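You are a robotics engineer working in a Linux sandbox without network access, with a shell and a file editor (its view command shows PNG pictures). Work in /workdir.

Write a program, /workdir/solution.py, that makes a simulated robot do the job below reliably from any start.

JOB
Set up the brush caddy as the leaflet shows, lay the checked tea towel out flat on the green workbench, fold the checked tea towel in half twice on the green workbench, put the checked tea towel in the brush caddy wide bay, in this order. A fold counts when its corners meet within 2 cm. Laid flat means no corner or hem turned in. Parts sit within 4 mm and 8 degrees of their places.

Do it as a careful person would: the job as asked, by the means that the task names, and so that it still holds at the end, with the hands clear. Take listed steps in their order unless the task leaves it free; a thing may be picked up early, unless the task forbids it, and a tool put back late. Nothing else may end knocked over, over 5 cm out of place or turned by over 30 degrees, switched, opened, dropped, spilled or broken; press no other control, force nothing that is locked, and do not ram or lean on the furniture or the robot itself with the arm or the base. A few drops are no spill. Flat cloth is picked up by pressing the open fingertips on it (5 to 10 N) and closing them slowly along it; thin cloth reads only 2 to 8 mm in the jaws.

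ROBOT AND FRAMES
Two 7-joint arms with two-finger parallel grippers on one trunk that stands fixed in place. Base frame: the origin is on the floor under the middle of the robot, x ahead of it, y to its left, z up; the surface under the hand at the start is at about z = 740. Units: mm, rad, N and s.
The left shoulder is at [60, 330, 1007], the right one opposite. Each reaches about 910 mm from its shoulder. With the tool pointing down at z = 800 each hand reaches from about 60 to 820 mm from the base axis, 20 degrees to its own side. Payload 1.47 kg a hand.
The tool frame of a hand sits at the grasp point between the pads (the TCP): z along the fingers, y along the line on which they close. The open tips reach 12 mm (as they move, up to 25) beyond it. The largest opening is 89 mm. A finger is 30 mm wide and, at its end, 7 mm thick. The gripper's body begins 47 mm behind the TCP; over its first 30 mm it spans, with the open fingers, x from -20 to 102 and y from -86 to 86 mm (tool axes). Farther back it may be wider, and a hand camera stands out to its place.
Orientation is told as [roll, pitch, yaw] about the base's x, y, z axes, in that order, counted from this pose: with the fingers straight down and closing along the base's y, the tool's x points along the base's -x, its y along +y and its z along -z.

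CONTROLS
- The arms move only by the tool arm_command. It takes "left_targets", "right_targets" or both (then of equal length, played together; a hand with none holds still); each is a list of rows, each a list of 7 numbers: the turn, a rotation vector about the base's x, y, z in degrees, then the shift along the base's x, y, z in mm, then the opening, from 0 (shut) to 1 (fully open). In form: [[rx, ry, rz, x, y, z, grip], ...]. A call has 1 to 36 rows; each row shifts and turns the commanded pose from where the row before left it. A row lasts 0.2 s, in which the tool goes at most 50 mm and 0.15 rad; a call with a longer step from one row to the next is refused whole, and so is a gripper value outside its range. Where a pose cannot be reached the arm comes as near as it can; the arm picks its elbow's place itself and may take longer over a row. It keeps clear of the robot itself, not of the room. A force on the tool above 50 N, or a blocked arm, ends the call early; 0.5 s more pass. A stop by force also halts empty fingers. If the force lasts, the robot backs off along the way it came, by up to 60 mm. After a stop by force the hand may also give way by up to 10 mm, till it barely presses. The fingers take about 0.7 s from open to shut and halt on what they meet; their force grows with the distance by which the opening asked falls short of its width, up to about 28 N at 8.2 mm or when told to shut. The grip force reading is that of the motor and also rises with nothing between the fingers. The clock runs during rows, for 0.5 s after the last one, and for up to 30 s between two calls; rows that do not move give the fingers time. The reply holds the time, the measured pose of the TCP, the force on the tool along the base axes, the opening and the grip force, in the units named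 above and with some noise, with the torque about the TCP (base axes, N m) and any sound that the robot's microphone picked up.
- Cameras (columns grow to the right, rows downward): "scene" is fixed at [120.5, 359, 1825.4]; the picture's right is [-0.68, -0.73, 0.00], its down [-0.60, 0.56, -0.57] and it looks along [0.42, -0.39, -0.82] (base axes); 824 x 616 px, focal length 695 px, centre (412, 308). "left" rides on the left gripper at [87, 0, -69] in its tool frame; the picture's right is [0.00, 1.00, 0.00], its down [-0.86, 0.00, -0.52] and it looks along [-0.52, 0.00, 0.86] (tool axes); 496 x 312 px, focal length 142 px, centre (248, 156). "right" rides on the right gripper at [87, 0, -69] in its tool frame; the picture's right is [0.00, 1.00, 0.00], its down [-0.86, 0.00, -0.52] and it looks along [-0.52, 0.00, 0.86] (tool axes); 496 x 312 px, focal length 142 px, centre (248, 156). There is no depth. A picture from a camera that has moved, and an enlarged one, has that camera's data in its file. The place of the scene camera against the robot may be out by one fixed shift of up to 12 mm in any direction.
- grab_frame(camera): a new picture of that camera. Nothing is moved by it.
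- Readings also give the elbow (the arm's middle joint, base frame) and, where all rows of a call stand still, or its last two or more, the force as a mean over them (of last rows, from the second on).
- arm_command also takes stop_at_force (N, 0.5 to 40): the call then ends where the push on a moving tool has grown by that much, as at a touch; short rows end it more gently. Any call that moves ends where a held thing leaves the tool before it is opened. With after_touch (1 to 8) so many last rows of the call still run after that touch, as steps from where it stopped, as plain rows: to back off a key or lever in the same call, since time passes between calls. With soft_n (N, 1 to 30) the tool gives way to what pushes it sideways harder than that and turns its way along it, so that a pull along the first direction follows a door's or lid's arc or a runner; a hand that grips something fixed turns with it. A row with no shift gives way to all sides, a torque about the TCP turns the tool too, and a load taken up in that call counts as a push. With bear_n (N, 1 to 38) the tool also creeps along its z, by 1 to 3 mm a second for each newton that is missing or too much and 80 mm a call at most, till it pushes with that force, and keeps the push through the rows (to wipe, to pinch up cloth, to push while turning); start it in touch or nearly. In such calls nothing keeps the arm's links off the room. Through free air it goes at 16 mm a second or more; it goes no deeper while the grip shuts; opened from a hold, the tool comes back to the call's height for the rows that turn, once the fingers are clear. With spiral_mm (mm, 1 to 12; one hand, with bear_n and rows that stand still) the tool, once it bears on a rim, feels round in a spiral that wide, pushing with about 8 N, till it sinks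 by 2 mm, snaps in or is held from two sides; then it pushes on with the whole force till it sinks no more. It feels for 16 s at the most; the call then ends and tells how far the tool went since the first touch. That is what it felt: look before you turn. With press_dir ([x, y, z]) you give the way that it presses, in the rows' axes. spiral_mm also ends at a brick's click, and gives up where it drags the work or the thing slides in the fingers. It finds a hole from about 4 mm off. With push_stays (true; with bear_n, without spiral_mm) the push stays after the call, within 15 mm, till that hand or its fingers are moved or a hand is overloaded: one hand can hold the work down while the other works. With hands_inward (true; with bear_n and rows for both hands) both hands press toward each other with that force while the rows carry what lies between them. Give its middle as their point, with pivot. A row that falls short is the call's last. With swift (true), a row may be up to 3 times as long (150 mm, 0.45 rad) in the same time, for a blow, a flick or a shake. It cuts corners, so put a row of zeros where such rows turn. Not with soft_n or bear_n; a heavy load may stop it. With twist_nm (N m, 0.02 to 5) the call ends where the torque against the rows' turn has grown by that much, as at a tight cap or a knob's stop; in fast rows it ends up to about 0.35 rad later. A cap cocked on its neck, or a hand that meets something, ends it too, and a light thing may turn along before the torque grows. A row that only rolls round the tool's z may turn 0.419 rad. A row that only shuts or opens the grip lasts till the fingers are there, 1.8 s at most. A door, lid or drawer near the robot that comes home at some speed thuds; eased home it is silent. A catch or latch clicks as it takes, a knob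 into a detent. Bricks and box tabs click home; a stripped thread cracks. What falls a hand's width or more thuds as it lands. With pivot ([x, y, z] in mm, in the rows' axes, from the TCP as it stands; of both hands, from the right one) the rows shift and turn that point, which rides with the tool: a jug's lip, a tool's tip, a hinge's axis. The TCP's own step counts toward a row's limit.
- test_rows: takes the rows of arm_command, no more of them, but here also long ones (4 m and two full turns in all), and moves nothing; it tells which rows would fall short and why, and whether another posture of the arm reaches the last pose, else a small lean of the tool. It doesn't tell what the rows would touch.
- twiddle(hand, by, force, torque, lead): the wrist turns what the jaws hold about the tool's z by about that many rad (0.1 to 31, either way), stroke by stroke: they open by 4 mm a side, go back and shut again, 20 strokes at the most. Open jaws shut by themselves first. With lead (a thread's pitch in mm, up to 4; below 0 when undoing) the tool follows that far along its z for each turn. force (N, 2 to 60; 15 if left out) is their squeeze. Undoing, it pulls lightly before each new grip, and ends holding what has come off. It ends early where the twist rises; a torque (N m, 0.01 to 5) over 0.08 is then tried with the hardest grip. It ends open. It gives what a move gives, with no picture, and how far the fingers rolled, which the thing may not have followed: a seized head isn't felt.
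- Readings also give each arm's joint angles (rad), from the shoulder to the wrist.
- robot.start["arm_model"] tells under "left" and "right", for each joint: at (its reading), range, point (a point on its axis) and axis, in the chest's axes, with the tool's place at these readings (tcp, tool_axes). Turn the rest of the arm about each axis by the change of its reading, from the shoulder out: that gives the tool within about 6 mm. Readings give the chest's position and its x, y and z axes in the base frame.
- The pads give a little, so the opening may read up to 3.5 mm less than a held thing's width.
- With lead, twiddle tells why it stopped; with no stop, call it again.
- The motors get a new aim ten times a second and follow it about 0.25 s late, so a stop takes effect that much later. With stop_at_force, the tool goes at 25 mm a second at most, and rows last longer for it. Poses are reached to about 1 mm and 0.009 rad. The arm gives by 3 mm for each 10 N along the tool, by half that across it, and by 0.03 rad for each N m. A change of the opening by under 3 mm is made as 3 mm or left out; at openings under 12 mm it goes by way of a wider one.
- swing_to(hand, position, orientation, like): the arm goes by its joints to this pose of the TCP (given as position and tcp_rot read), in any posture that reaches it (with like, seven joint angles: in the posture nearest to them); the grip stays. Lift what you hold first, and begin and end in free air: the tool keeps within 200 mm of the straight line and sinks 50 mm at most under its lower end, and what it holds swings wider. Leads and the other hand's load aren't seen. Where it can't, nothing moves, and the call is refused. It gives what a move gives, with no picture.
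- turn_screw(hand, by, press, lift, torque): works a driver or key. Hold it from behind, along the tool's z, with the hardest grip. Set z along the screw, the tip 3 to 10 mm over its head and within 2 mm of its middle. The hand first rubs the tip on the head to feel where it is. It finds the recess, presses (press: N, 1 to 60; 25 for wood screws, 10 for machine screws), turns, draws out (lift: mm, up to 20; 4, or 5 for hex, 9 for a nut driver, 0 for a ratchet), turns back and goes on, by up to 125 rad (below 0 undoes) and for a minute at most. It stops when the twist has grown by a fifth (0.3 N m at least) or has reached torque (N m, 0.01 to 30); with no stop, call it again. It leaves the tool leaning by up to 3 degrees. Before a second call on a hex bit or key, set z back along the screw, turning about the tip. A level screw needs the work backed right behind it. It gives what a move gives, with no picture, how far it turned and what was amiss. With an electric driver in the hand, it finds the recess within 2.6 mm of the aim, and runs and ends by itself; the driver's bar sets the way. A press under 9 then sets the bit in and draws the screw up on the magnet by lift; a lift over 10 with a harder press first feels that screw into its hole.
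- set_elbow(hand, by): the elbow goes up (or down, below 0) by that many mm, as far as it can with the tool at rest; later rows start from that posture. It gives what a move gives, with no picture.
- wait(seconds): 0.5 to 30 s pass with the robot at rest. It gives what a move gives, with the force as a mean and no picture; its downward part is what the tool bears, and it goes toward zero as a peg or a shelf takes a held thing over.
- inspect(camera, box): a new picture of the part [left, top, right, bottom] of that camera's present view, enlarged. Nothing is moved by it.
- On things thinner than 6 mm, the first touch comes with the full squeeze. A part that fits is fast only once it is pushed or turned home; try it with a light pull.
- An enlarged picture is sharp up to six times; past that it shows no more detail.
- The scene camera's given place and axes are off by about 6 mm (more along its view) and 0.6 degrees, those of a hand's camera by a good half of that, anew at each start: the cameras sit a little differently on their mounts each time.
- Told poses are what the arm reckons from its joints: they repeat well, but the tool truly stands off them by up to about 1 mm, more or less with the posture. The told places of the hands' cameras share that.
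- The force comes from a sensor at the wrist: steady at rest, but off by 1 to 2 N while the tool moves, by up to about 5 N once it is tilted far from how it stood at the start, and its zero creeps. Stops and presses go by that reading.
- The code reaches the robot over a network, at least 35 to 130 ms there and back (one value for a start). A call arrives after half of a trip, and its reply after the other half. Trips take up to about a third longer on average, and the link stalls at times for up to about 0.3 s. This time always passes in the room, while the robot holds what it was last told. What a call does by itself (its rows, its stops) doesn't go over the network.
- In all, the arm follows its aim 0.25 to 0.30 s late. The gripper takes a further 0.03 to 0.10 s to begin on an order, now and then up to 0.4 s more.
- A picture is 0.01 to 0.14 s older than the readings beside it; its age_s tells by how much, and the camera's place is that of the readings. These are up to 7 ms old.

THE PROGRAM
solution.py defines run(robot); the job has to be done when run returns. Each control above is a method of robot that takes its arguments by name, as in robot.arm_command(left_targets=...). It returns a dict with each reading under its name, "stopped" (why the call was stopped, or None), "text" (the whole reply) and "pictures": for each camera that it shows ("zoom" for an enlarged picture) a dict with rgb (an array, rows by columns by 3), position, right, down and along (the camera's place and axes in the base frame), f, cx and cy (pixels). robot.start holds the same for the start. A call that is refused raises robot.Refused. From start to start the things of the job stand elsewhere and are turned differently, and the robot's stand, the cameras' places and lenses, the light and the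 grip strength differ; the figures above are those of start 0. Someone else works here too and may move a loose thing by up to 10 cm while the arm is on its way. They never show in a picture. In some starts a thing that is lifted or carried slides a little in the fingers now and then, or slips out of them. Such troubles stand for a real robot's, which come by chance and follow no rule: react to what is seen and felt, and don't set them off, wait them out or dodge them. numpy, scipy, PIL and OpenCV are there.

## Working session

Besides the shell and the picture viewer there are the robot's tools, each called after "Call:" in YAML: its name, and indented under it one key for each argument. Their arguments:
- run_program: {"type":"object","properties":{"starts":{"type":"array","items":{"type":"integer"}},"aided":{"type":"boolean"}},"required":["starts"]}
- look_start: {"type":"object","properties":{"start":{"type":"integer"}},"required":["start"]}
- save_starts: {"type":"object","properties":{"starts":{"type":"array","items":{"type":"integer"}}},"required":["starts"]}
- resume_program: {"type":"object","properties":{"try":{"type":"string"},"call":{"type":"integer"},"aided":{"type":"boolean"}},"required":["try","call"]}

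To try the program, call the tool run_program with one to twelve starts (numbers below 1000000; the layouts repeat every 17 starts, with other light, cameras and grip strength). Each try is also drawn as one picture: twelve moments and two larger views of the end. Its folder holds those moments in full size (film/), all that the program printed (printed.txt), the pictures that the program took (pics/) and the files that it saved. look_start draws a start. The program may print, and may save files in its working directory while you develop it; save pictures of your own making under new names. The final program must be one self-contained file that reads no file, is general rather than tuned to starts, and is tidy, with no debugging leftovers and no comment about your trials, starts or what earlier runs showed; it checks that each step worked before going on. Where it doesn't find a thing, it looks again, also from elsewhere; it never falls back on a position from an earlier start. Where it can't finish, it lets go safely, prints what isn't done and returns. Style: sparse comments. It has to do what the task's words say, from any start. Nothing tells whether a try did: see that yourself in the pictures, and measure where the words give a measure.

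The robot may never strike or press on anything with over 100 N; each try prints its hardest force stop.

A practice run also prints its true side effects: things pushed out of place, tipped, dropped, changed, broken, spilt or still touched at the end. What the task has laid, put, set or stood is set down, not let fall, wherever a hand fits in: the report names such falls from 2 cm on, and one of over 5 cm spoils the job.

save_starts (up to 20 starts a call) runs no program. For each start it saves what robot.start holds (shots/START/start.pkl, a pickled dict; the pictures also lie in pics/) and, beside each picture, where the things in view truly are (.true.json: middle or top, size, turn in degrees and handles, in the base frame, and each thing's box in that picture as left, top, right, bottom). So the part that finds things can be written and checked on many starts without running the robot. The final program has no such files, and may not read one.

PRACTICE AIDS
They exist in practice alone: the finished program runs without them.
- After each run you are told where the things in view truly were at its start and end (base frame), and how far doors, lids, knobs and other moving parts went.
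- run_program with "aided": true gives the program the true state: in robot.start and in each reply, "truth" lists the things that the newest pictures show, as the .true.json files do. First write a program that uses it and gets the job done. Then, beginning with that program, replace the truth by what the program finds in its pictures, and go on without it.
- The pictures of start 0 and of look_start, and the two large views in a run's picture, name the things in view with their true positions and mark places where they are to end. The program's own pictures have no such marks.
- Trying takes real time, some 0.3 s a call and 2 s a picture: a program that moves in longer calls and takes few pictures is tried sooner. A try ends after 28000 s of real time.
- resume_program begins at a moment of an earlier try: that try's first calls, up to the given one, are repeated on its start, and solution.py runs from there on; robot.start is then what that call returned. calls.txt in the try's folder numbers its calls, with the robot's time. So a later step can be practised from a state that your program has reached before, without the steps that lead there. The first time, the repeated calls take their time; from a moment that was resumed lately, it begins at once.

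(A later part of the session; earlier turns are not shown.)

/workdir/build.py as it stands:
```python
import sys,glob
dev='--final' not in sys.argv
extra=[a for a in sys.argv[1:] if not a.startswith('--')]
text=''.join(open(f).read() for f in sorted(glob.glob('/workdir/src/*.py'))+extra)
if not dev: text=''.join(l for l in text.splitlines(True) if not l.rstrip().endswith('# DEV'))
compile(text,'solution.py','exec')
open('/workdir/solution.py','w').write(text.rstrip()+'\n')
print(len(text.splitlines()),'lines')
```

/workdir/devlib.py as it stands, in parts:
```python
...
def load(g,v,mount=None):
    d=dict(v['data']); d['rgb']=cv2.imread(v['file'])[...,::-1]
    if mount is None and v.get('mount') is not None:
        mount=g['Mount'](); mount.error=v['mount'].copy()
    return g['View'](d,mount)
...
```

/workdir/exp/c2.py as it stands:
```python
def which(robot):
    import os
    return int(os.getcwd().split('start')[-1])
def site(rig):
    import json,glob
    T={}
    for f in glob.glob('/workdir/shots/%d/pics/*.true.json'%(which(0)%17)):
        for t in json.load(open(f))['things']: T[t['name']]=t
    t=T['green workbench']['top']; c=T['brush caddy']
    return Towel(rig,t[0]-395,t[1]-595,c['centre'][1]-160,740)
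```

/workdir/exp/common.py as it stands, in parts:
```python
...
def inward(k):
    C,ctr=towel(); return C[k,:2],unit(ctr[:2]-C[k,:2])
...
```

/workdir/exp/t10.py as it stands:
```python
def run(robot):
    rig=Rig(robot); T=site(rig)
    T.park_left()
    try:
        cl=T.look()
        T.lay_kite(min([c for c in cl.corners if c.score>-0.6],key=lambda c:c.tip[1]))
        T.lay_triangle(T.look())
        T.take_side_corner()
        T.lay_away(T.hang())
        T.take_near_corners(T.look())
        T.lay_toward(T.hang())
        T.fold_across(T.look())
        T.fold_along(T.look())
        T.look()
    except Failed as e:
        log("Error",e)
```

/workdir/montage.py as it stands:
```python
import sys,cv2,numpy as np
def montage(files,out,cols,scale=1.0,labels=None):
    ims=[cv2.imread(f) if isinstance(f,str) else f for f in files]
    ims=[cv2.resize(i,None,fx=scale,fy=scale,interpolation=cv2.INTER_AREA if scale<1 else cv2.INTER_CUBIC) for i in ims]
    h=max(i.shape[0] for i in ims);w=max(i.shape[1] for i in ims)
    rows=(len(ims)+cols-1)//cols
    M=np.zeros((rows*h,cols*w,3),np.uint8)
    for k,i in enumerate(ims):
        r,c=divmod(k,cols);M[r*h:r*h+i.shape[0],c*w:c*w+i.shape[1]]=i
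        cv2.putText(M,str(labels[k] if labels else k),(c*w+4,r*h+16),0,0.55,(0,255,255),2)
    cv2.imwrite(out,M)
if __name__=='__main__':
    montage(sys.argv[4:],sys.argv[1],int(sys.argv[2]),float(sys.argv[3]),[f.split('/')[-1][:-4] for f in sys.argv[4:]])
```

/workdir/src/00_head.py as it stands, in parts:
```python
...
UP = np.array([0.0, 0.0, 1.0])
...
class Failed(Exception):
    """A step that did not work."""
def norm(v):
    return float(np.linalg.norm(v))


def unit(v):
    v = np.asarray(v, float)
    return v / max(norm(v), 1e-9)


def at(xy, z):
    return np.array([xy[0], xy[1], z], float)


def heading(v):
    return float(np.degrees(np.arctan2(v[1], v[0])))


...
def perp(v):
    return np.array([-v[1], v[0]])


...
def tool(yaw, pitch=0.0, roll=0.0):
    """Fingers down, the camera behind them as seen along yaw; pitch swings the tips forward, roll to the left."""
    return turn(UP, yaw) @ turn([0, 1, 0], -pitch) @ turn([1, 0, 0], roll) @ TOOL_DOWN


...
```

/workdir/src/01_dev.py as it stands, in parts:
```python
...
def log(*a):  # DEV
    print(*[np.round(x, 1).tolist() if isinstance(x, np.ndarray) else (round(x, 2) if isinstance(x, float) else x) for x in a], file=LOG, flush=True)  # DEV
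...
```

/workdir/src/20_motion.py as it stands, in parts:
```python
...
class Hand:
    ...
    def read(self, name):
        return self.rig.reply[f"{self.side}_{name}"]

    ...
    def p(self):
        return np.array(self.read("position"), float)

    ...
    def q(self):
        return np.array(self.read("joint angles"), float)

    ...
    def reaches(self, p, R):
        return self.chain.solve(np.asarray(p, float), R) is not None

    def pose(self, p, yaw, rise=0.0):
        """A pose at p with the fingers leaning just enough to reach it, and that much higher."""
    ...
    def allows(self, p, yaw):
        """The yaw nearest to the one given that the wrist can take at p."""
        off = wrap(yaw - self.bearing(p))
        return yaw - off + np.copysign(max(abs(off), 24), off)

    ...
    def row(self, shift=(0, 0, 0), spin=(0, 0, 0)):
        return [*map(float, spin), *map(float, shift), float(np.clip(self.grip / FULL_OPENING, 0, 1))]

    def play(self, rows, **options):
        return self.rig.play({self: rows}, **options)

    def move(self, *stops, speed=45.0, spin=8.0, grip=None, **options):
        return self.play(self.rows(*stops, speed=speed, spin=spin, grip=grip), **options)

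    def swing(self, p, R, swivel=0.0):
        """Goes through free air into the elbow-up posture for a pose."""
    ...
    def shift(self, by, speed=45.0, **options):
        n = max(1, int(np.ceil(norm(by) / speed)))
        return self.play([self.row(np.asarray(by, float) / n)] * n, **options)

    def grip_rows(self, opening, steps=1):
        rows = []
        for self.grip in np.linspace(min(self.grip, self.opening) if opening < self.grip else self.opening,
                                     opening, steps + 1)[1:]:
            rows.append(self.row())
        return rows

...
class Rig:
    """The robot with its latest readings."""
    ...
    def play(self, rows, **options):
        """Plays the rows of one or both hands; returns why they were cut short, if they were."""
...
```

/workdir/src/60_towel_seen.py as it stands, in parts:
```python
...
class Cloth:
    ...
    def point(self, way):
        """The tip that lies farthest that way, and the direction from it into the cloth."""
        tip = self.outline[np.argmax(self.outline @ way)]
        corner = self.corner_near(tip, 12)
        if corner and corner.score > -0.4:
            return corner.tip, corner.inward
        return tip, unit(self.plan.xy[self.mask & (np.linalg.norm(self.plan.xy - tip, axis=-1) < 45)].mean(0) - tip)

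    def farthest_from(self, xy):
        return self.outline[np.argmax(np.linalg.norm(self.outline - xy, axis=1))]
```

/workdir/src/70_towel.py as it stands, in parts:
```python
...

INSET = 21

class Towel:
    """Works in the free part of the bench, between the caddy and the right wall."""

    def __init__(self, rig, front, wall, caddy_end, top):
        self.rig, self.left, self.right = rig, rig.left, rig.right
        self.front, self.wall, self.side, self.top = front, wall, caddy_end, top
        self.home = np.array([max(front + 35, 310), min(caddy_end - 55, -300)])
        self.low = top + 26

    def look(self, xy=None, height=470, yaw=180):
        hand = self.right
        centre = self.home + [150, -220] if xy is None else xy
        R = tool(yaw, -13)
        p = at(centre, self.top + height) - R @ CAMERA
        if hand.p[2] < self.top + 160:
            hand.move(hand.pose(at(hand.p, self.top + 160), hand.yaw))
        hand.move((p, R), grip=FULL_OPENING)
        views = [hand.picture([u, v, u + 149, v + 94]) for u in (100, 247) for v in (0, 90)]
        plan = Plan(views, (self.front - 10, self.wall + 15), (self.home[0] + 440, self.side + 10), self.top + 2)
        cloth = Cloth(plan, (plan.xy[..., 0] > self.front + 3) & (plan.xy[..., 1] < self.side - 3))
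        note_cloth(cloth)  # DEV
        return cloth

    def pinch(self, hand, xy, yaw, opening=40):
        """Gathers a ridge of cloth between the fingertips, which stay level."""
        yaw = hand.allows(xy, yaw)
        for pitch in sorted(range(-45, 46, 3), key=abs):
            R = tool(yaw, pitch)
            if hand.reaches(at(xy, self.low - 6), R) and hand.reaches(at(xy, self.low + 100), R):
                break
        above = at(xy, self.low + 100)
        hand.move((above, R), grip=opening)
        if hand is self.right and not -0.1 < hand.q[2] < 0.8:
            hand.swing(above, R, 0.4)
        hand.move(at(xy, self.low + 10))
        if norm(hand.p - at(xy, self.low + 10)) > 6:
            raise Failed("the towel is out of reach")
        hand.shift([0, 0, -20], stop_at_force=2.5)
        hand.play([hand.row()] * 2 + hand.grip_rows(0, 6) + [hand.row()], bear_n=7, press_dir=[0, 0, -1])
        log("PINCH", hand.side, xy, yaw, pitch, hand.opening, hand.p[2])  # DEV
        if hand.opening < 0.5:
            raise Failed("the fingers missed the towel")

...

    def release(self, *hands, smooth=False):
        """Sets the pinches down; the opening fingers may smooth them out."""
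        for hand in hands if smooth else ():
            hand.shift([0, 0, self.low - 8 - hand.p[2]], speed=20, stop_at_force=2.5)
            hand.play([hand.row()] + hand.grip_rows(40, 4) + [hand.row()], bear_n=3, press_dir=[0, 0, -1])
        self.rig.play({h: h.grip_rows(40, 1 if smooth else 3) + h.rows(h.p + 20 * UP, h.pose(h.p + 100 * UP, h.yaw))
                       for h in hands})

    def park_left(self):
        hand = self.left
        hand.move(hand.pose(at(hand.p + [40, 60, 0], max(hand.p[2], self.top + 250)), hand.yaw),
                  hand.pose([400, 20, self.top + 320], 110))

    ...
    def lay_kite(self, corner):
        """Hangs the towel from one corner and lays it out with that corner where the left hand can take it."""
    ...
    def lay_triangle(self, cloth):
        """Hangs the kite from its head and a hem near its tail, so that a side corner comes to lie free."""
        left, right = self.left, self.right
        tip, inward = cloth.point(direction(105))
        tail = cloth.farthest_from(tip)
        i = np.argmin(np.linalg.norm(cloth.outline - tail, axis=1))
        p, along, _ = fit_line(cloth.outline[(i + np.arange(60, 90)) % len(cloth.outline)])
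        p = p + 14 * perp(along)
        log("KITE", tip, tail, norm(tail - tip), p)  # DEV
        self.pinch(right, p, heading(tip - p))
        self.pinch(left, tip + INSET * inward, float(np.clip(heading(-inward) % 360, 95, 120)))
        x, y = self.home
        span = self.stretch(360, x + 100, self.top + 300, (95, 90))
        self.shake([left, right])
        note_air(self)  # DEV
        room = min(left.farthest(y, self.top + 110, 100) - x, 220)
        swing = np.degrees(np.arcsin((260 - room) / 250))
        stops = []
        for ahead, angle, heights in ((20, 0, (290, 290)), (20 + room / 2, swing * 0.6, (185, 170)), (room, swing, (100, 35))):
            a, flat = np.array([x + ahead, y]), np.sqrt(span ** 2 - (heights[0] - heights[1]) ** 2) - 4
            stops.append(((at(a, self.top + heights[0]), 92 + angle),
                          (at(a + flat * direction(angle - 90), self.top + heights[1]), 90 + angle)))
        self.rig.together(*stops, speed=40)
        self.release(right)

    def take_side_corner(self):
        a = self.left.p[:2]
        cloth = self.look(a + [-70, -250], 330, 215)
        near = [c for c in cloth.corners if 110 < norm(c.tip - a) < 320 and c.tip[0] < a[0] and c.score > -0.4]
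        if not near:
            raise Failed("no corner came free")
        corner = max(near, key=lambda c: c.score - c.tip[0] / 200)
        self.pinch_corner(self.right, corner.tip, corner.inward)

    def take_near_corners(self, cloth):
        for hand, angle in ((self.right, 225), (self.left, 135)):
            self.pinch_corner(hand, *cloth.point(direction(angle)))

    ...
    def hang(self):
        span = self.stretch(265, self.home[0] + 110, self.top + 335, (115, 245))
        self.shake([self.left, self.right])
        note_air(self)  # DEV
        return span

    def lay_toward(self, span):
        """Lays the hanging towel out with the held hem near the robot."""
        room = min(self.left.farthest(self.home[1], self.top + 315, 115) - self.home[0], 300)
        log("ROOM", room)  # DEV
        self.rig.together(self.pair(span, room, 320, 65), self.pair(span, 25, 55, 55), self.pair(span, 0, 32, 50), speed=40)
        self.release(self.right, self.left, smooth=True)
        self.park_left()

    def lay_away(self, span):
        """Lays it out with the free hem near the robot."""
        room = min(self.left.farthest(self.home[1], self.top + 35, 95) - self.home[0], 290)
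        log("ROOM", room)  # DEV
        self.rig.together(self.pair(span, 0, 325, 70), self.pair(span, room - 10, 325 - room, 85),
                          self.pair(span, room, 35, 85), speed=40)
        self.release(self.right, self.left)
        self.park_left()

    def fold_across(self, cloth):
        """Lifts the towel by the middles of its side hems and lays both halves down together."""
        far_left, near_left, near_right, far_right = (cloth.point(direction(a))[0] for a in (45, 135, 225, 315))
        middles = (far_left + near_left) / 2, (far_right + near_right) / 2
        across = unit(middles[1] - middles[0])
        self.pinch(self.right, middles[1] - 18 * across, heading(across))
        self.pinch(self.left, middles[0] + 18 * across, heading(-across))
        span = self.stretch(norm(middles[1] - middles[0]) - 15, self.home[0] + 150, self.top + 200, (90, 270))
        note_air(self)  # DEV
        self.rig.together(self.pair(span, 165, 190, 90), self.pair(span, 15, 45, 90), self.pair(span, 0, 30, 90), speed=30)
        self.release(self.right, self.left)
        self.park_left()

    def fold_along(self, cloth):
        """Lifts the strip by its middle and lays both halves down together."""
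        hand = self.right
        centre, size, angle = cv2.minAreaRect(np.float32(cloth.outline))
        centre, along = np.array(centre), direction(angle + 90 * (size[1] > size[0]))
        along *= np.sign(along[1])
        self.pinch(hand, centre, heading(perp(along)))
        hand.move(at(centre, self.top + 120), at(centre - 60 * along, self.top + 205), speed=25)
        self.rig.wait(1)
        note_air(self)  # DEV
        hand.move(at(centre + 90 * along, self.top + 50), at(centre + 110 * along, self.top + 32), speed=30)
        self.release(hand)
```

Call:
run_program:
  starts: [3,5,10,15,16,14]
  aided: true

```text
start 3: the program ran to its end; ended at 93 s after 46 calls; force stops 0; side effects: tea towel is still touched; picture: runs/022_start3/film.png
truly, at the start (base frame, mm): brush caddy middle [335.0, -114.0, 760.0], turned -89.0 degrees; caddy handle middle [578.0, -140.0, 791.0], turned -93.0 degrees; red tube middle [496.0, -10.0, 783.0], turned -93.0 degrees; red stencil brush middle [548.0, -62.0, 811.0], turned -93.0 degrees; paste stick middle [597.0, 36.0, 787.0], turned 62.0 degrees; yellow tube middle [494.0, -60.0, 783.0], turned -93.0 degrees; yellow stencil brush middle [552.0, 38.0, 811.0], turned -93.0 degrees; paste stick middle [533.0, -120.0, 787.0], turned 26.0 degrees; blue tube middle [533.0, -229.0, 783.0], turned 145.0 degrees; blue stencil brush middle [550.0, -12.0, 811.0], turned -93.0 degrees; paste stick middle [473.0, -302.0, 781.0], turned 68.0 degrees; checked tea towel middle [395.0, -482.0, 762.0], its own corners [[369.0, -366.0, 741.0], [351.0, -477.0, 741.0], [389.0, -580.0, 741.0], [406.0, -409.0, 747.0]], 18% lying open; green workbench top [598.0, -348.0, 740.0], turned -90.0 degrees;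 brush caddy wide bay top [334.0, -59.0, 748.0], turned -89.0 degrees; brush board middle [533.0, -86.0, 758.0], turned -93.0 degrees; small yellow t-shirt middle [469.0, 387.0, 772.0], its own corners (two of the hem, then the upper outer ends) [[378.0, 357.0, 746.0], [465.0, 349.0, 742.0], [543.0, 316.0, 743.0], [437.0, 482.0, 741.0]], the middle of its top edge [558.0, 433.0, 747.0], 23% lying open
truly, at the end (base frame, mm): brush caddy middle [335.0, -114.0, 760.0], turned -89.0 degrees; caddy handle middle [578.0, -140.0, 791.0], turned -93.0 degrees; red tube middle [496.0, -10.0, 783.0], turned -93.0 degrees; red stencil brush middle [548.0, -62.0, 811.0], turned -93.0 degrees; paste stick middle [597.0, 36.0, 787.0], turned 62.0 degrees; yellow tube middle [494.0, -60.0, 783.0], turned -93.0 degrees; yellow stencil brush middle [552.0, 38.0, 811.0], turned -93.0 degrees; paste stick middle [533.0, -120.0, 787.0], turned 26.0 degrees; blue tube middle [533.0, -229.0, 783.0], turned 145.0 degrees; blue stencil brush middle [550.0, -12.0, 811.0], turned -93.0 degrees; paste stick middle [473.0, -302.0, 781.0], turned 68.0 degrees; checked tea towel middle [560.0, -523.0, 758.0], its own corners [[569.0, -730.0, 741.0], [468.0, -561.0, 759.0], [529.0, -315.0, 820.0], [550.0, -541.0, 741.0]], 35% lying open; green workbench top [598.0, -348.0, 740.0], turned -90.0 degrees; brush caddy wide bay top [334.0, -59.0, 748.0], turned -89.0 degrees; caddy leaflet middle [761.0, -262.0, 873.0], turned -80.0 degrees; brush board middle [533.0, -86.0, 758.0], turned -93.0 degrees

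start 5: the program ran to its end; ended at 150 s after 72 calls; force stops 0; side effects: tea towel is still touched; picture: runs/022_start5/film.png
truly, at the start (base frame, mm): brush caddy middle [374.0, -221.0, 760.0], turned -86.0 degrees; caddy handle middle [631.0, -273.0, 791.0], turned -89.0 degrees; red tube middle [646.0, -4.0, 754.0], turned 152.0 degrees; red stencil brush middle [596.0, -197.0, 811.0], turned -89.0 degrees; paste stick middle [552.0, -250.0, 787.0], turned -89.0 degrees; yellow tube middle [542.0, -197.0, 783.0], turned -89.0 degrees; yellow stencil brush middle [595.0, -97.0, 811.0], turned -89.0 degrees; paste stick middle [598.0, -298.0, 787.0], turned 150.0 degrees; blue tube middle [541.0, -97.0, 783.0], turned -89.0 degrees; blue stencil brush middle [595.0, -147.0, 811.0], turned -89.0 degrees; paste stick middle [576.0, -416.0, 781.0], turned 14.0 degrees; checked tea towel middle [465.0, -587.0, 763.0], its own corners [[423.0, -468.0, 741.0], [415.0, -575.0, 741.0], [473.0, -690.0, 741.0], [453.0, -535.0, 774.0]], 19% lying open; green workbench top [648.0, -448.0, 740.0], turned -90.0 degrees; brush caddy wide bay top [371.0, -167.0, 748.0], turned -86.0 degrees; brush board middle [582.0, -222.0, 758.0], turned -89.0 degrees; caddy leaflet middle [825.0, -377.0, 873.0], turned -98.0 degrees
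truly, at the end (base frame, mm): brush caddy middle [374.0, -221.0, 760.0], turned -86.0 degrees; caddy handle middle [631.0, -273.0, 791.0], turned -89.0 degrees; red tube middle [646.0, -4.0, 754.0], turned 152.0 degrees; red stencil brush middle [596.0, -197.0, 811.0], turned -89.0 degrees; paste stick middle [552.0, -250.0, 787.0], turned -89.0 degrees; yellow tube middle [542.0, -197.0, 783.0], turned -89.0 degrees; yellow stencil brush middle [595.0, -97.0, 811.0], turned -89.0 degrees; paste stick middle [598.0, -298.0, 787.0], turned 150.0 degrees; blue tube middle [541.0, -97.0, 783.0], turned -89.0 degrees; blue stencil brush middle [595.0, -147.0, 811.0], turned -89.0 degrees; paste stick middle [576.0, -416.0, 781.0], turned 14.0 degrees; checked tea towel middle [433.0, -580.0, 744.0], its own corners [[283.0, -712.0, 751.0], [318.0, -431.0, 740.0], [483.0, -445.0, 746.0], [481.0, -723.0, 745.0]], 71% lying open; green workbench top [648.0, -448.0, 740.0], turned -90.0 degrees; brush caddy wide bay top [371.0, -167.0, 748.0], turned -86.0 degrees; brush board middle [582.0, -222.0, 758.0], turned -89.0 degrees

start 10: the program ran to its end; ended at 93 s after 50 calls; force stops 0; side effects: tea towel is still touched; picture: runs/022_start10/film.png
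truly, at the start (base frame, mm): brush caddy middle [330.0, -152.0, 760.0], turned -88.0 degrees; caddy handle middle [581.0, -210.0, 791.0], turned -90.0 degrees; red tube middle [540.0, -183.0, 783.0], turned -33.0 degrees; red stencil brush middle [547.0, -133.0, 811.0], turned -90.0 degrees; paste stick middle [586.0, -17.0, 787.0], turned 156.0 degrees; yellow tube middle [652.0, -35.0, 754.0], turned 95.0 degrees; yellow stencil brush middle [547.0, -33.0, 811.0], turned -90.0 degrees; paste stick middle [503.0, -238.0, 787.0], turned -90.0 degrees; blue tube middle [493.0, -33.0, 783.0], turned -90.0 degrees; blue stencil brush middle [547.0, -83.0, 811.0], turned -90.0 degrees; paste stick middle [517.0, -416.0, 781.0], turned 28.0 degrees; checked tea towel middle [475.0, -541.0, 763.0], its own corners [[434.0, -424.0, 741.0], [423.0, -546.0, 741.0], [454.0, -649.0, 743.0], [475.0, -495.0, 777.0]], 21% lying open; green workbench top [598.0, -398.0, 740.0], turned -90.0 degrees; brush caddy wide bay top [327.0, -97.0, 748.0], turned -88.0 degrees; brush board middle [533.0, -158.0, 758.0], turned -90.0 degrees; small yellow t-shirt middle [469.0, 337.0, 772.0], its own corners (two of the hem, then the upper outer ends) [[378.0, 307.0, 746.0], [465.0, 299.0, 742.0], [543.0, 266.0, 743.0], [437.0, 432.0, 741.0]], the middle of its top edge [558.0, 383.0, 747.0], 23% lying open
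truly, at the end (base frame, mm): brush caddy middle [330.0, -152.0, 760.0], turned -88.0 degrees; caddy handle middle [581.0, -210.0, 791.0], turned -90.0 degrees; red tube middle [540.0, -183.0, 783.0], turned -33.0 degrees; red stencil brush middle [547.0, -133.0, 811.0], turned -90.0 degrees; paste stick middle [586.0, -17.0, 787.0], turned 156.0 degrees; yellow tube middle [652.0, -35.0, 754.0], turned 95.0 degrees; yellow stencil brush middle [547.0, -33.0, 811.0], turned -90.0 degrees; paste stick middle [503.0, -238.0, 787.0], turned -90.0 degrees; blue tube middle [493.0, -33.0, 783.0], turned -90.0 degrees; blue stencil brush middle [547.0, -83.0, 811.0], turned -90.0 degrees; paste stick middle [517.0, -416.0, 781.0], turned 28.0 degrees; checked tea towel middle [556.0, -555.0, 761.0], its own corners [[608.0, -766.0, 741.0], [472.0, -603.0, 742.0], [533.0, -355.0, 811.0], [421.0, -537.0, 741.0]], 43% lying open; green workbench top [598.0, -398.0, 740.0], turned -90.0 degrees; brush caddy wide bay top [327.0, -97.0, 748.0], turned -88.0 degrees; caddy leaflet middle [745.0, -431.0, 873.0], turned -82.0 degrees; brush board middle [533.0, -158.0, 758.0], turned -90.0 degrees

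start 15: the program ran to its end; ended at 137 s after 71 calls; force stops 0; side effects: cad paste2 is still touched; tea towel is still touched; picture: runs/022_start15/film.png
truly, at the start (base frame, mm): brush caddy middle [335.0, -107.0, 760.0], turned -85.0 degrees; caddy handle middle [581.0, -210.0, 791.0], turned -90.0 degrees; red tube middle [493.0, -83.0, 783.0], turned -90.0 degrees; red stencil brush middle [547.0, -133.0, 811.0], turned -90.0 degrees; paste stick middle [503.0, -186.0, 787.0], turned -90.0 degrees; yellow tube middle [493.0, -133.0, 783.0], turned -90.0 degrees; yellow stencil brush middle [547.0, -33.0, 811.0], turned -90.0 degrees; paste stick middle [526.0, -267.0, 787.0], turned -132.0 degrees; blue tube middle [493.0, -33.0, 783.0], turned -90.0 degrees; blue stencil brush middle [547.0, -83.0, 811.0], turned -90.0 degrees; paste stick middle [491.0, -461.0, 781.0], turned -45.0 degrees; checked tea towel middle [427.0, -458.0, 767.0], its own corners [[428.0, -340.0, 741.0], [414.0, -465.0, 741.0], [470.0, -546.0, 741.0], [354.0, -422.0, 743.0]], 19% lying open; green workbench top [598.0, -398.0, 740.0], turned -90.0 degrees; brush caddy wide bay top [330.0, -53.0, 748.0], turned -85.0 degrees; caddy leaflet middle [754.0, -270.0, 873.0], turned -102.0 degrees; small yellow t-shirt middle [469.0, 337.0, 772.0], its own corners (two of the hem, then the upper outer ends) [[378.0, 307.0, 746.0], [465.0, 299.0, 742.0], [543.0, 266.0, 743.0], [437.0, 432.0, 741.0]], the middle of its top edge [558.0, 383.0, 747.0], 23% lying open
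truly, at the end (base frame, mm): brush caddy middle [335.0, -107.0, 760.0], turned -85.0 degrees; caddy handle middle [588.0, -204.0, 791.0], turned -90.0 degrees; red tube middle [493.0, -82.0, 783.0], turned -90.0 degrees; red stencil brush middle [547.0, -132.0, 811.0], turned -90.0 degrees; paste stick middle [503.0, -185.0, 787.0], turned -90.0 degrees; yellow tube middle [493.0, -132.0, 783.0], turned -90.0 degrees; yellow stencil brush middle [547.0, -32.0, 811.0], turned -90.0 degrees; paste stick middle [528.0, -219.0, 759.0], turned 178.0 degrees; blue tube middle [493.0, -32.0, 783.0], turned -90.0 degrees; blue stencil brush middle [547.0, -82.0, 811.0], turned -90.0 degrees; paste stick middle [479.0, -320.0, 752.0], turned 91.0 degrees; checked tea towel middle [530.0, -430.0, 748.0], its own corners [[415.0, -383.0, 743.0], [365.0, -526.0, 741.0], [567.0, -572.0, 760.0], [580.0, -340.0, 761.0]], 52% lying open; brush caddy wide bay top [330.0, -53.0, 748.0], turned -85.0 degrees; brush board middle [533.0, -157.0, 758.0], turned -90.0 degrees; caddy leaflet middle [754.0, -270.0, 873.0], turned -102.0 degrees

start 16: the program ran to its end; ended at 61 s after 28 calls; force stops 0; side effects: tea towel is still touched; picture: runs/022_start16/film.png
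truly, at the start (base frame, mm): brush caddy middle [341.0, -121.0, 760.0], turned -89.0 degrees; caddy handle middle [581.0, -144.0, 791.0], turned -92.0 degrees; red tube middle [652.0, 26.0, 754.0], turned 89.0 degrees; red stencil brush middle [549.0, -66.0, 811.0], turned -92.0 degrees; paste stick middle [520.0, -127.0, 787.0], turned 13.0 degrees; yellow tube middle [495.0, -64.0, 783.0], turned -92.0 degrees; yellow stencil brush middle [552.0, 34.0, 811.0], turned -92.0 degrees; paste stick middle [541.0, -177.0, 787.0], turned -28.0 degrees; blue tube middle [498.0, 36.0, 783.0], turned -92.0 degrees; blue stencil brush middle [551.0, -16.0, 811.0], turned -92.0 degrees; paste stick middle [514.0, -299.0, 781.0], turned -174.0 degrees; checked tea towel middle [431.0, -452.0, 764.0], its own corners [[402.0, -338.0, 741.0], [380.0, -446.0, 741.0], [416.0, -550.0, 741.0], [407.0, -407.0, 778.0]], 19% lying open; green workbench top [598.0, -348.0, 740.0], turned -90.0 degrees; brush caddy wide bay top [340.0, -66.0, 748.0], turned -89.0 degrees; small yellow t-shirt middle [469.0, 387.0, 772.0], its own corners (two of the hem, then the upper outer ends) [[378.0, 357.0, 746.0], [465.0, 349.0, 742.0], [543.0, 316.0, 743.0], [437.0, 482.0, 741.0]], the middle of its top edge [558.0, 433.0, 747.0], 23% lying open; brush board middle [534.0, -90.0, 758.0], turned -92.0 degrees
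truly, at the end (base frame, mm): brush caddy middle [341.0, -121.0, 760.0], turned -89.0 degrees; caddy handle middle [581.0, -144.0, 791.0], turned -92.0 degrees; red tube middle [652.0, 26.0, 754.0], turned 89.0 degrees; red stencil brush middle [549.0, -66.0, 811.0], turned -92.0 degrees; paste stick middle [520.0, -127.0, 787.0], turned 13.0 degrees; yellow tube middle [495.0, -64.0, 783.0], turned -92.0 degrees; yellow stencil brush middle [552.0, 34.0, 811.0], turned -92.0 degrees; paste stick middle [541.0, -177.0, 787.0], turned -28.0 degrees; blue tube middle [498.0, 36.0, 783.0], turned -92.0 degrees; blue stencil brush middle [551.0, -16.0, 811.0], turned -92.0 degrees; paste stick middle [514.0, -299.0, 781.0], turned -174.0 degrees; checked tea towel middle [409.0, -495.0, 751.0], its own corners [[400.0, -646.0, 741.0], [542.0, -570.0, 744.0], [397.0, -321.0, 751.0], [440.0, -458.0, 742.0]], 39% lying open; green workbench top [598.0, -348.0, 740.0], turned -90.0 degrees; brush caddy wide bay top [340.0, -66.0, 748.0], turned -89.0 degrees; brush board middle [534.0, -90.0, 758.0], turned -92.0 degrees

start 14: the program ran to its end; ended at 92 s after 46 calls; force stops 0; side effects: tea towel is still touched; picture: runs/022_start14/film.png
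truly, at the start (base frame, mm): brush caddy middle [431.0, -206.0, 760.0], turned -87.0 degrees; caddy handle middle [689.0, -199.0, 791.0], turned -91.0 degrees; red tube middle [603.0, -70.0, 783.0], turned -91.0 degrees; red stencil brush middle [656.0, -121.0, 811.0], turned -91.0 degrees; paste stick middle [651.0, -292.0, 787.0], turned -180.0 degrees; yellow tube middle [602.0, -120.0, 783.0], turned -91.0 degrees; yellow stencil brush middle [658.0, -21.0, 811.0], turned -91.0 degrees; paste stick middle [610.0, -225.0, 787.0], turned -91.0 degrees; blue tube middle [604.0, -20.0, 783.0], turned -91.0 degrees; blue stencil brush middle [657.0, -71.0, 811.0], turned -91.0 degrees; paste stick middle [610.0, -337.0, 752.0], turned -175.0 degrees; checked tea towel middle [594.0, -505.0, 760.0], its own corners [[564.0, -395.0, 741.0], [547.0, -505.0, 741.0], [591.0, -603.0, 741.0], [581.0, -440.0, 764.0]], 19% lying open; green workbench top [698.0, -398.0, 740.0], turned -90.0 degrees; brush caddy wide bay top [428.0, -151.0, 748.0], turned -87.0 degrees; small yellow t-shirt middle [569.0, 337.0, 772.0], its own corners (two of the hem, then the upper outer ends) [[478.0, 307.0, 746.0], [565.0, 299.0, 742.0], [643.0, 266.0, 743.0], [537.0, 432.0, 741.0]], the middle of its top edge [658.0, 383.0, 747.0], 23% lying open; brush board middle [642.0, -146.0, 758.0], turned -91.0 degrees
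truly, at the end (base frame, mm): brush caddy middle [431.0, -206.0, 760.0], turned -87.0 degrees; caddy handle middle [689.0, -199.0, 791.0], turned -91.0 degrees; red tube middle [603.0, -70.0, 783.0], turned -91.0 degrees; red stencil brush middle [656.0, -121.0, 811.0], turned -91.0 degrees; paste stick middle [651.0, -292.0, 787.0], turned -180.0 degrees; yellow tube middle [602.0, -120.0, 783.0], turned -91.0 degrees; yellow stencil brush middle [658.0, -21.0, 811.0], turned -91.0 degrees; paste stick middle [610.0, -225.0, 787.0], turned -91.0 degrees; blue tube middle [604.0, -20.0, 783.0], turned -91.0 degrees; blue stencil brush middle [657.0, -71.0, 811.0], turned -91.0 degrees; paste stick middle [610.0, -337.0, 752.0], turned -175.0 degrees; checked tea towel middle [568.0, -597.0, 763.0], its own corners [[637.0, -804.0, 741.0], [493.0, -627.0, 741.0], [536.0, -408.0, 808.0], [455.0, -580.0, 741.0]], 44% lying open; green workbench top [698.0, -398.0, 740.0], turned -90.0 degrees; brush caddy wide bay top [428.0, -151.0, 748.0], turned -87.0 degrees; brush board middle [642.0, -146.0, 758.0], turned -91.0 degrees; caddy leaflet middle [873.0, -297.0, 873.0], turned -102.0 degrees
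```

```bash
cd /workdir; cat > rows.py <<'E'
import sys,glob,os,re,cv2,numpy as np
from montage import montage
n=sorted(os.listdir('runs'))[-1][:3] if len(sys.argv)<5 else sys.argv[4]
first=int(sys.argv[1]); scale=float(sys.argv[2]); pat=sys.argv[3] if len(sys.argv)>3 else 'SPAN|Error'
ds=sorted(glob.glob(f'runs/{n}_*'),key=lambda d:int(re.findall(r'start(\d+)',d)[0]))
rows=[sorted(glob.glob(d+'/top*.png'))[first:] for d in ds]; cols=max(map(len,rows)); ims=[];lab=[]
for d,r in zip(ds,rows):
    L=open(d+'/log.txt').read().splitlines()
    print(d,'; '.join(l[:90] for l in L if not l.startswith('   .') and re.search(pat,l)))
    for l in [l for l in L if 'out of reach' in l or 'passed its' in l][:3]: print('    ',re.sub(r' F \[.*(left|right) hand out of reach[^(]*',r' \1',l)[5:150])
    for k in range(cols):
        im=cv2.imread(r[k]) if k<len(r) else np.zeros((9,9,3),np.uint8)
        ims.append(im[:,:520]); lab.append(d.split('start')[1]+'.'+str(first+k+1))
montage(ims,'tmp/a.png',cols,scale,lab)
E
python3 rows.py 1 0.55
```

```text
runs/022_start3 SPAN 389.35; Error no corner came free
runs/022_start5 SPAN 396.54; SPAN 270.84; Error the fingers missed the towel
runs/022_start10 SPAN 384.63; Error the fingers missed the towel
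runs/022_start14 SPAN 379.26; Error no corner came free
runs/022_start15 SPAN 335.25; SPAN 240.51; Error the towel is out of reach
      the towel is out of reach
runs/022_start16 Error the fingers missed the towel
```

View /workdir/tmp/a.png

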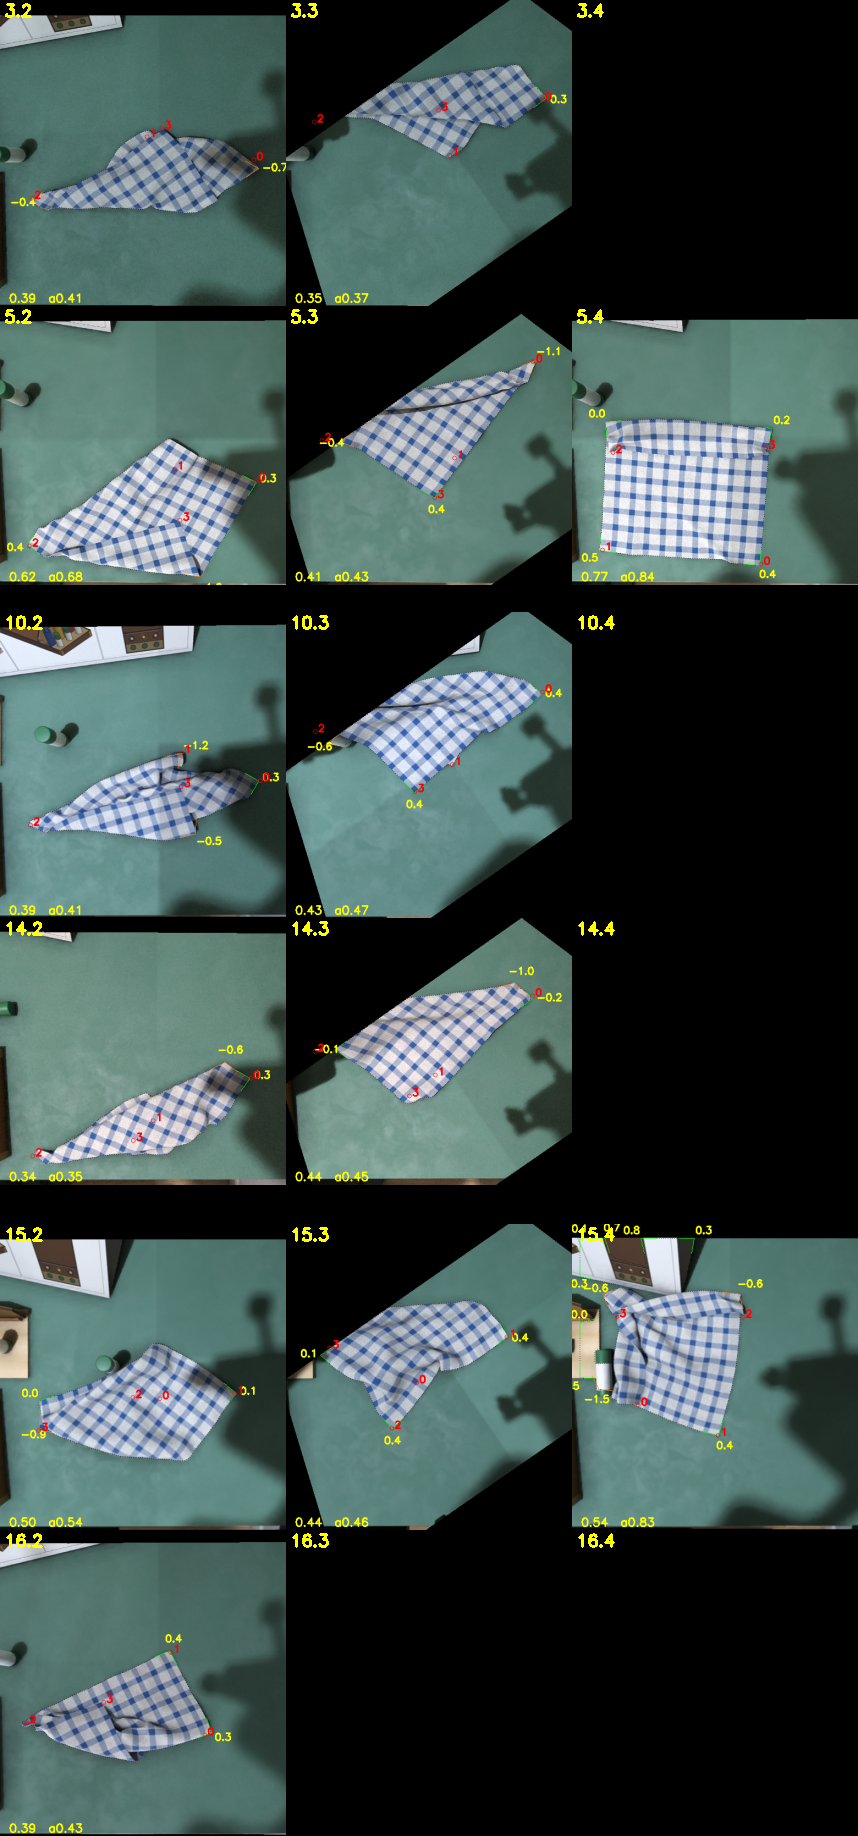

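```bash
cd /workdir; for s in 3 5 10 14 15 16; do echo $s $(grep PINCH runs/022_start$s/log.txt | awk '{print $2, "y" $5, "p" $6, "o" $7, "z" $8 ";"}'); done; grep -h PINCH runs/018*/log.txt | awk '{printf "%s ", $7}'; echo; grep -h PINCH runs/021*/log.txt | awk '{printf "%s ", $7}'; echo;  tail -5 runs/022_start10/log.txt | cut -c1-420; tail -5 runs/022_start5/log.txt | cut -c1-420
```

```text
3 right y-110.54 p0 o2.9 z766.6; right y104.93 p0 o2.6 z766.2; left y95.21 p-9 o2.9 z766.7;
5 right y-98.82 p0 o2.4 z766.5; right y111.12 p0 o4.4 z765.9; left y101.51 p-24 o2.0 z768.3; right y-169.56 p0 o2.0 z765.8; right y-140.14 p0 o2.4 z765.7; left y128.14 p-27 o0.0 z768.5;
10 right y-131.36 p0 o2.6 z766.1; right y103.39 p0 o2.6 z765.7; left y95.69 p-15 o2.9 z767.9; right y178.05 p0 o0.0 z765.6;
14 right y-118.59 p0 o2.4 z766.9; right y113.86 p0 o3.3 z766.3; left y95.0 p-30 o2.4 z769.1;
15 right y140.37 p0 o8.1 z767.4; right y108.99 p0 o2.0 z766.1; left y120.0 p-9 o7.6 z768.8; right y179.11 p0 o2.5 z766.0; right y-148.96 p0 o1.7 z766.0;
16 right y-117.7 p0 o7.0 z769.6; right y99.02 p0 o0.0 z769.2;
2.9 3.1 2.9 2.4 2.8 8.4 2.4 2.9 2.9 2.9 2.6 5.2 3.2 2.9 6.8 2.4 3.2 2.4 2.4 3.3 0.0 6.9 3.5 2.6 7.0 2.8 2.4 3.2 
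4.4 1.2 2.8 0.0 38.4 0.0 2.3 5.5 3.5 1.7 2.3 3.2 2.7 11.1 0.0 2.4 2.1 0.0 2.9 2.6 2.9 1.9 2.6 2.6 2.8 2.4 2.0 2.0 2.0 0.0 2.9 2.9 2.4 
   . 88.1 rt207 r 2 [442.5, -536.2, 776.2] y178 l0 j3 0.5 F [-0.1, -0.3, 0.2] g 40.3 0.0  
   . 89.5 rt210 r 1 [443.4, -536.8, 765.8] y178 l0 j3 0.5 F [-0.2, -0.3, 0.7] g 40.3 0.0 {'stop_at_force': 2.5} stopped in row 1 (right hand): the force on the tool changed by as much as was asked; the commanded pose now lies on the row's line, as far along as the tool got
   . 93.1 rt220 r 9 [443.5, -537.5, 765.6] y178 l0 j3 0.5 F [-0.4, -1.1, 5.4] g 0.0 23.2 {'bear_n': 7, 'press_dir': [0, 0, -1]} 
PINCH right [442.9, -536.0] 178.05 0 0.0 765.6
Error the fingers missed the towel
   . 144.6 rt355 l 2 [318.7, -435.6, 775.4] y128 l27 j3 0.4 F [0.3, 0.1, -0.2] g 40.0 0.1  
   . 146.0 rt359 l 1 [319.5, -436.6, 768.5] y128 l27 j3 0.4 F [0.2, -0.1, -0.2] g 40.0 0.1 {'stop_at_force': 2.5} stopped in row 1 (left hand): the force on the tool changed by as much as was asked; the commanded pose now lies on the row's line, as far along as the tool got
   . 149.5 rt370 l 9 [320.1, -437.8, 768.5] y128 l28 j3 0.3 F [-0.3, 0.3, 7.3] g 0.0 25.5 {'bear_n': 7, 'press_dir': [0, 0, -1]} 
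PINCH left [318.8, -436.3] 128.14 -27 0.0 768.5
Error the fingers missed the towel
```

```bash
cd /workdir; python3 - <<'E'
s=open('src/70_towel.py').read()
s=s.replace("INSET = 21","INSET = 25")
old=s[s.index("    def pinch(self"):s.index("    def release(self")]
new='''    def pinch(self, hand, xy, yaw, inward):
        """Gathers a ridge of cloth between the fingertips, which stay level; after a miss, farther inward."""
        yaw = hand.allows(xy, yaw)
        for pitch in sorted(range(-45, 46, 3), key=abs):
            R = tool(yaw, pitch)
            if hand.reaches(at(xy, self.low - 6), R) and hand.reaches(at(xy, self.low + 100), R):
                break
        xy = xy + inward * min(abs(pitch), 7)
        above = at(xy, self.low + 100)
        hand.move((above, R), grip=46)
        if hand is self.right and not -0.1 < hand.q[2] < 0.8:
            hand.swing(above, R, 0.4)
        for deeper, opening in ((0, 46), (9, 56)):
            goal = at(xy + deeper * inward, self.low + 9)
            hand.move(goal, grip=opening)
            if norm(hand.p - goal) > 6 and hand.p[2] > self.low + 30:
                raise Failed("the towel is out of reach")
            hand.shift([0, 0, -22], stop_at_force=2.5)
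            hand.play([hand.row()] * 2 + hand.grip_rows(0, 6) + [hand.row()], bear_n=7, press_dir=[0, 0, -1])
            log("PINCH", hand.side, xy, yaw, pitch, hand.opening, hand.p[2])  # DEV
            if hand.opening > 0.5:
                return
            hand.play([hand.row(20 * UP)] + hand.grip_rows(56))
        raise Failed("the fingers missed the towel")

    def pinch_corner(self, hand, tip, inward):
        self.pinch(hand, tip + INSET * inward, heading(-inward), inward)

'''
s=s.replace(old,new)
s=s.replace("hand.grip_rows(40, 4)","hand.grip_rows(46, 4)").replace("h.grip_rows(40, 1 if","h.grip_rows(46, 1 if")
s=s.replace("self.pinch(right, p, heading(tip - p))","self.pinch(right, p, heading(-perp(along)), perp(along))").replace("p = p + 14 * perp(along)","p = p + 16 * perp(along)")
s=s.replace("self.pinch(right, p, heading(-perp(along)), perp(along))","self.pinch(right, p, heading(tip - p), perp(along))")
s=s.replace("float(np.clip(heading(-inward) % 360, 95, 120)))","float(np.clip(heading(-inward) % 360, 95, 120)), inward)")
s=s.replace("heading(across))","heading(across), -across)").replace("heading(-across))","heading(-across), across)")
s=s.replace("self.pinch(hand, centre, heading(perp(along)))","self.pinch(hand, centre, heading(perp(along)), np.zeros(2))")
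old=s[s.index("        near = [c for c in cloth.corners if 110"):s.index("    def take_near_corners")]
new='''        tip, inward = cloth.point(unit(perp(cloth.farthest_from(a) - a)) * -1)
        if not 100 < norm(tip - a) < 320:
            raise Failed("no corner came free")
        self.pinch_corner(self.right, tip, inward)

'''
s=s.replace(old,new)
s=s.replace("def __init__(self, rig, front, wall, caddy_end, top):","def __init__(self, rig, front, wall, caddy_end, back, top):").replace("self.front, self.wall, self.side, self.top = front, wall, caddy_end, top","self.front, self.wall, self.side, self.back, self.top = front, wall, caddy_end, back, top")
s=s.replace("max(front + 35, 310)","max(front + 35, min(back - 330, 310))")
s=s.replace("self.top + 315, 115) - self.home[0], 300)","self.top + 315, 115), self.back - 35, self.home[0] + 300) - self.home[0]")
s=s.replace("self.top + 35, 95) - self.home[0], 290)","self.top + 35, 95), self.back - 70, self.home[0] + 290) - self.home[0]")
s=s.replace("(self.home[0] + 440, self.side + 10)","(min(self.home[0] + 440, self.back + 40), self.side + 10)")
s=s.replace("(plan.xy[..., 0] > self.front + 3) &","(np.abs(plan.xy[..., 0] - (self.front + self.back + 3) / 2) < (self.back - self.front - 3) / 2) &")
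s=s.rstrip()+'''

    def let_go(self):
        for hand in (self.right, self.left):
            if hand.grip == 0 and hand.p[2] > self.low + 30:
                hand.move(hand.pose(at(hand.p, self.low + 15), hand.yaw))
        self.release(*[h for h in (self.right, self.left) if h.p[2] < self.low + 100 or h.grip == 0] or [self.right])
        self.park_left()


'''
open('src/70_towel.py','w').write(s)
s=open('exp/c2.py').read()
s=s.replace("    return Towel(rig,t[0]-395,t[1]-595,c['centre'][1]-160,740)","""    L=json.load(open('/workdir/exp/leaf.json')).get(str(which(0)%17)); back=t[0]-395+420
    if L:
        a=np.radians(L[2]); back=L[0]-97-abs(210*np.cos(a))*(1 if L[2]>-90 else -1)*0+(-210*np.cos(a) if L[2]>-90 else 210*np.cos(a)*0.3)
    log('BACK',back)
    return Towel(rig,t[0]-395,t[1]-595,c['centre'][1]-160,back,740)""")
open('exp/c2.py','w').write(s)
open('/workdir/exp/t10.py','w').write('''def run(robot):
    rig=Rig(robot); T=site(rig)
    T.park_left()
    for n in range(2):
      try:
        cl=T.look()
        good=[c for c in cl.corners if c.score>-0.4] or cl.corners[:1]
        T.lay_kite(min(good,key=lambda c:c.tip[1]))
        T.lay_triangle(T.look())
        T.take_side_corner()
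        T.lay_away(T.hang())
        T.take_near_corners(T.look())
        T.lay_toward(T.hang())
        T.fold_across(T.look())
        T.fold_along(T.look())
        T.look()
        return
      except Failed as e:
        log("Error",e); T.let_go()
        if rig.reply['clock']>110: return
''')
import json
json.dump({'1':[786,-314,-92],'2':[734,-432,-90],'3':[761,-262,-80],'5':[825,-377,-98],'8':[815,-318,-78],'10':[745,-431,-82],'12':[786,-226,-90],'14':[873,-297,-102],'15':[754,-270,-102]},open('exp/leaf.json','w'))
E
python3 build.py exp/c2.py exp/t10.py
```

```text
775 lines
```

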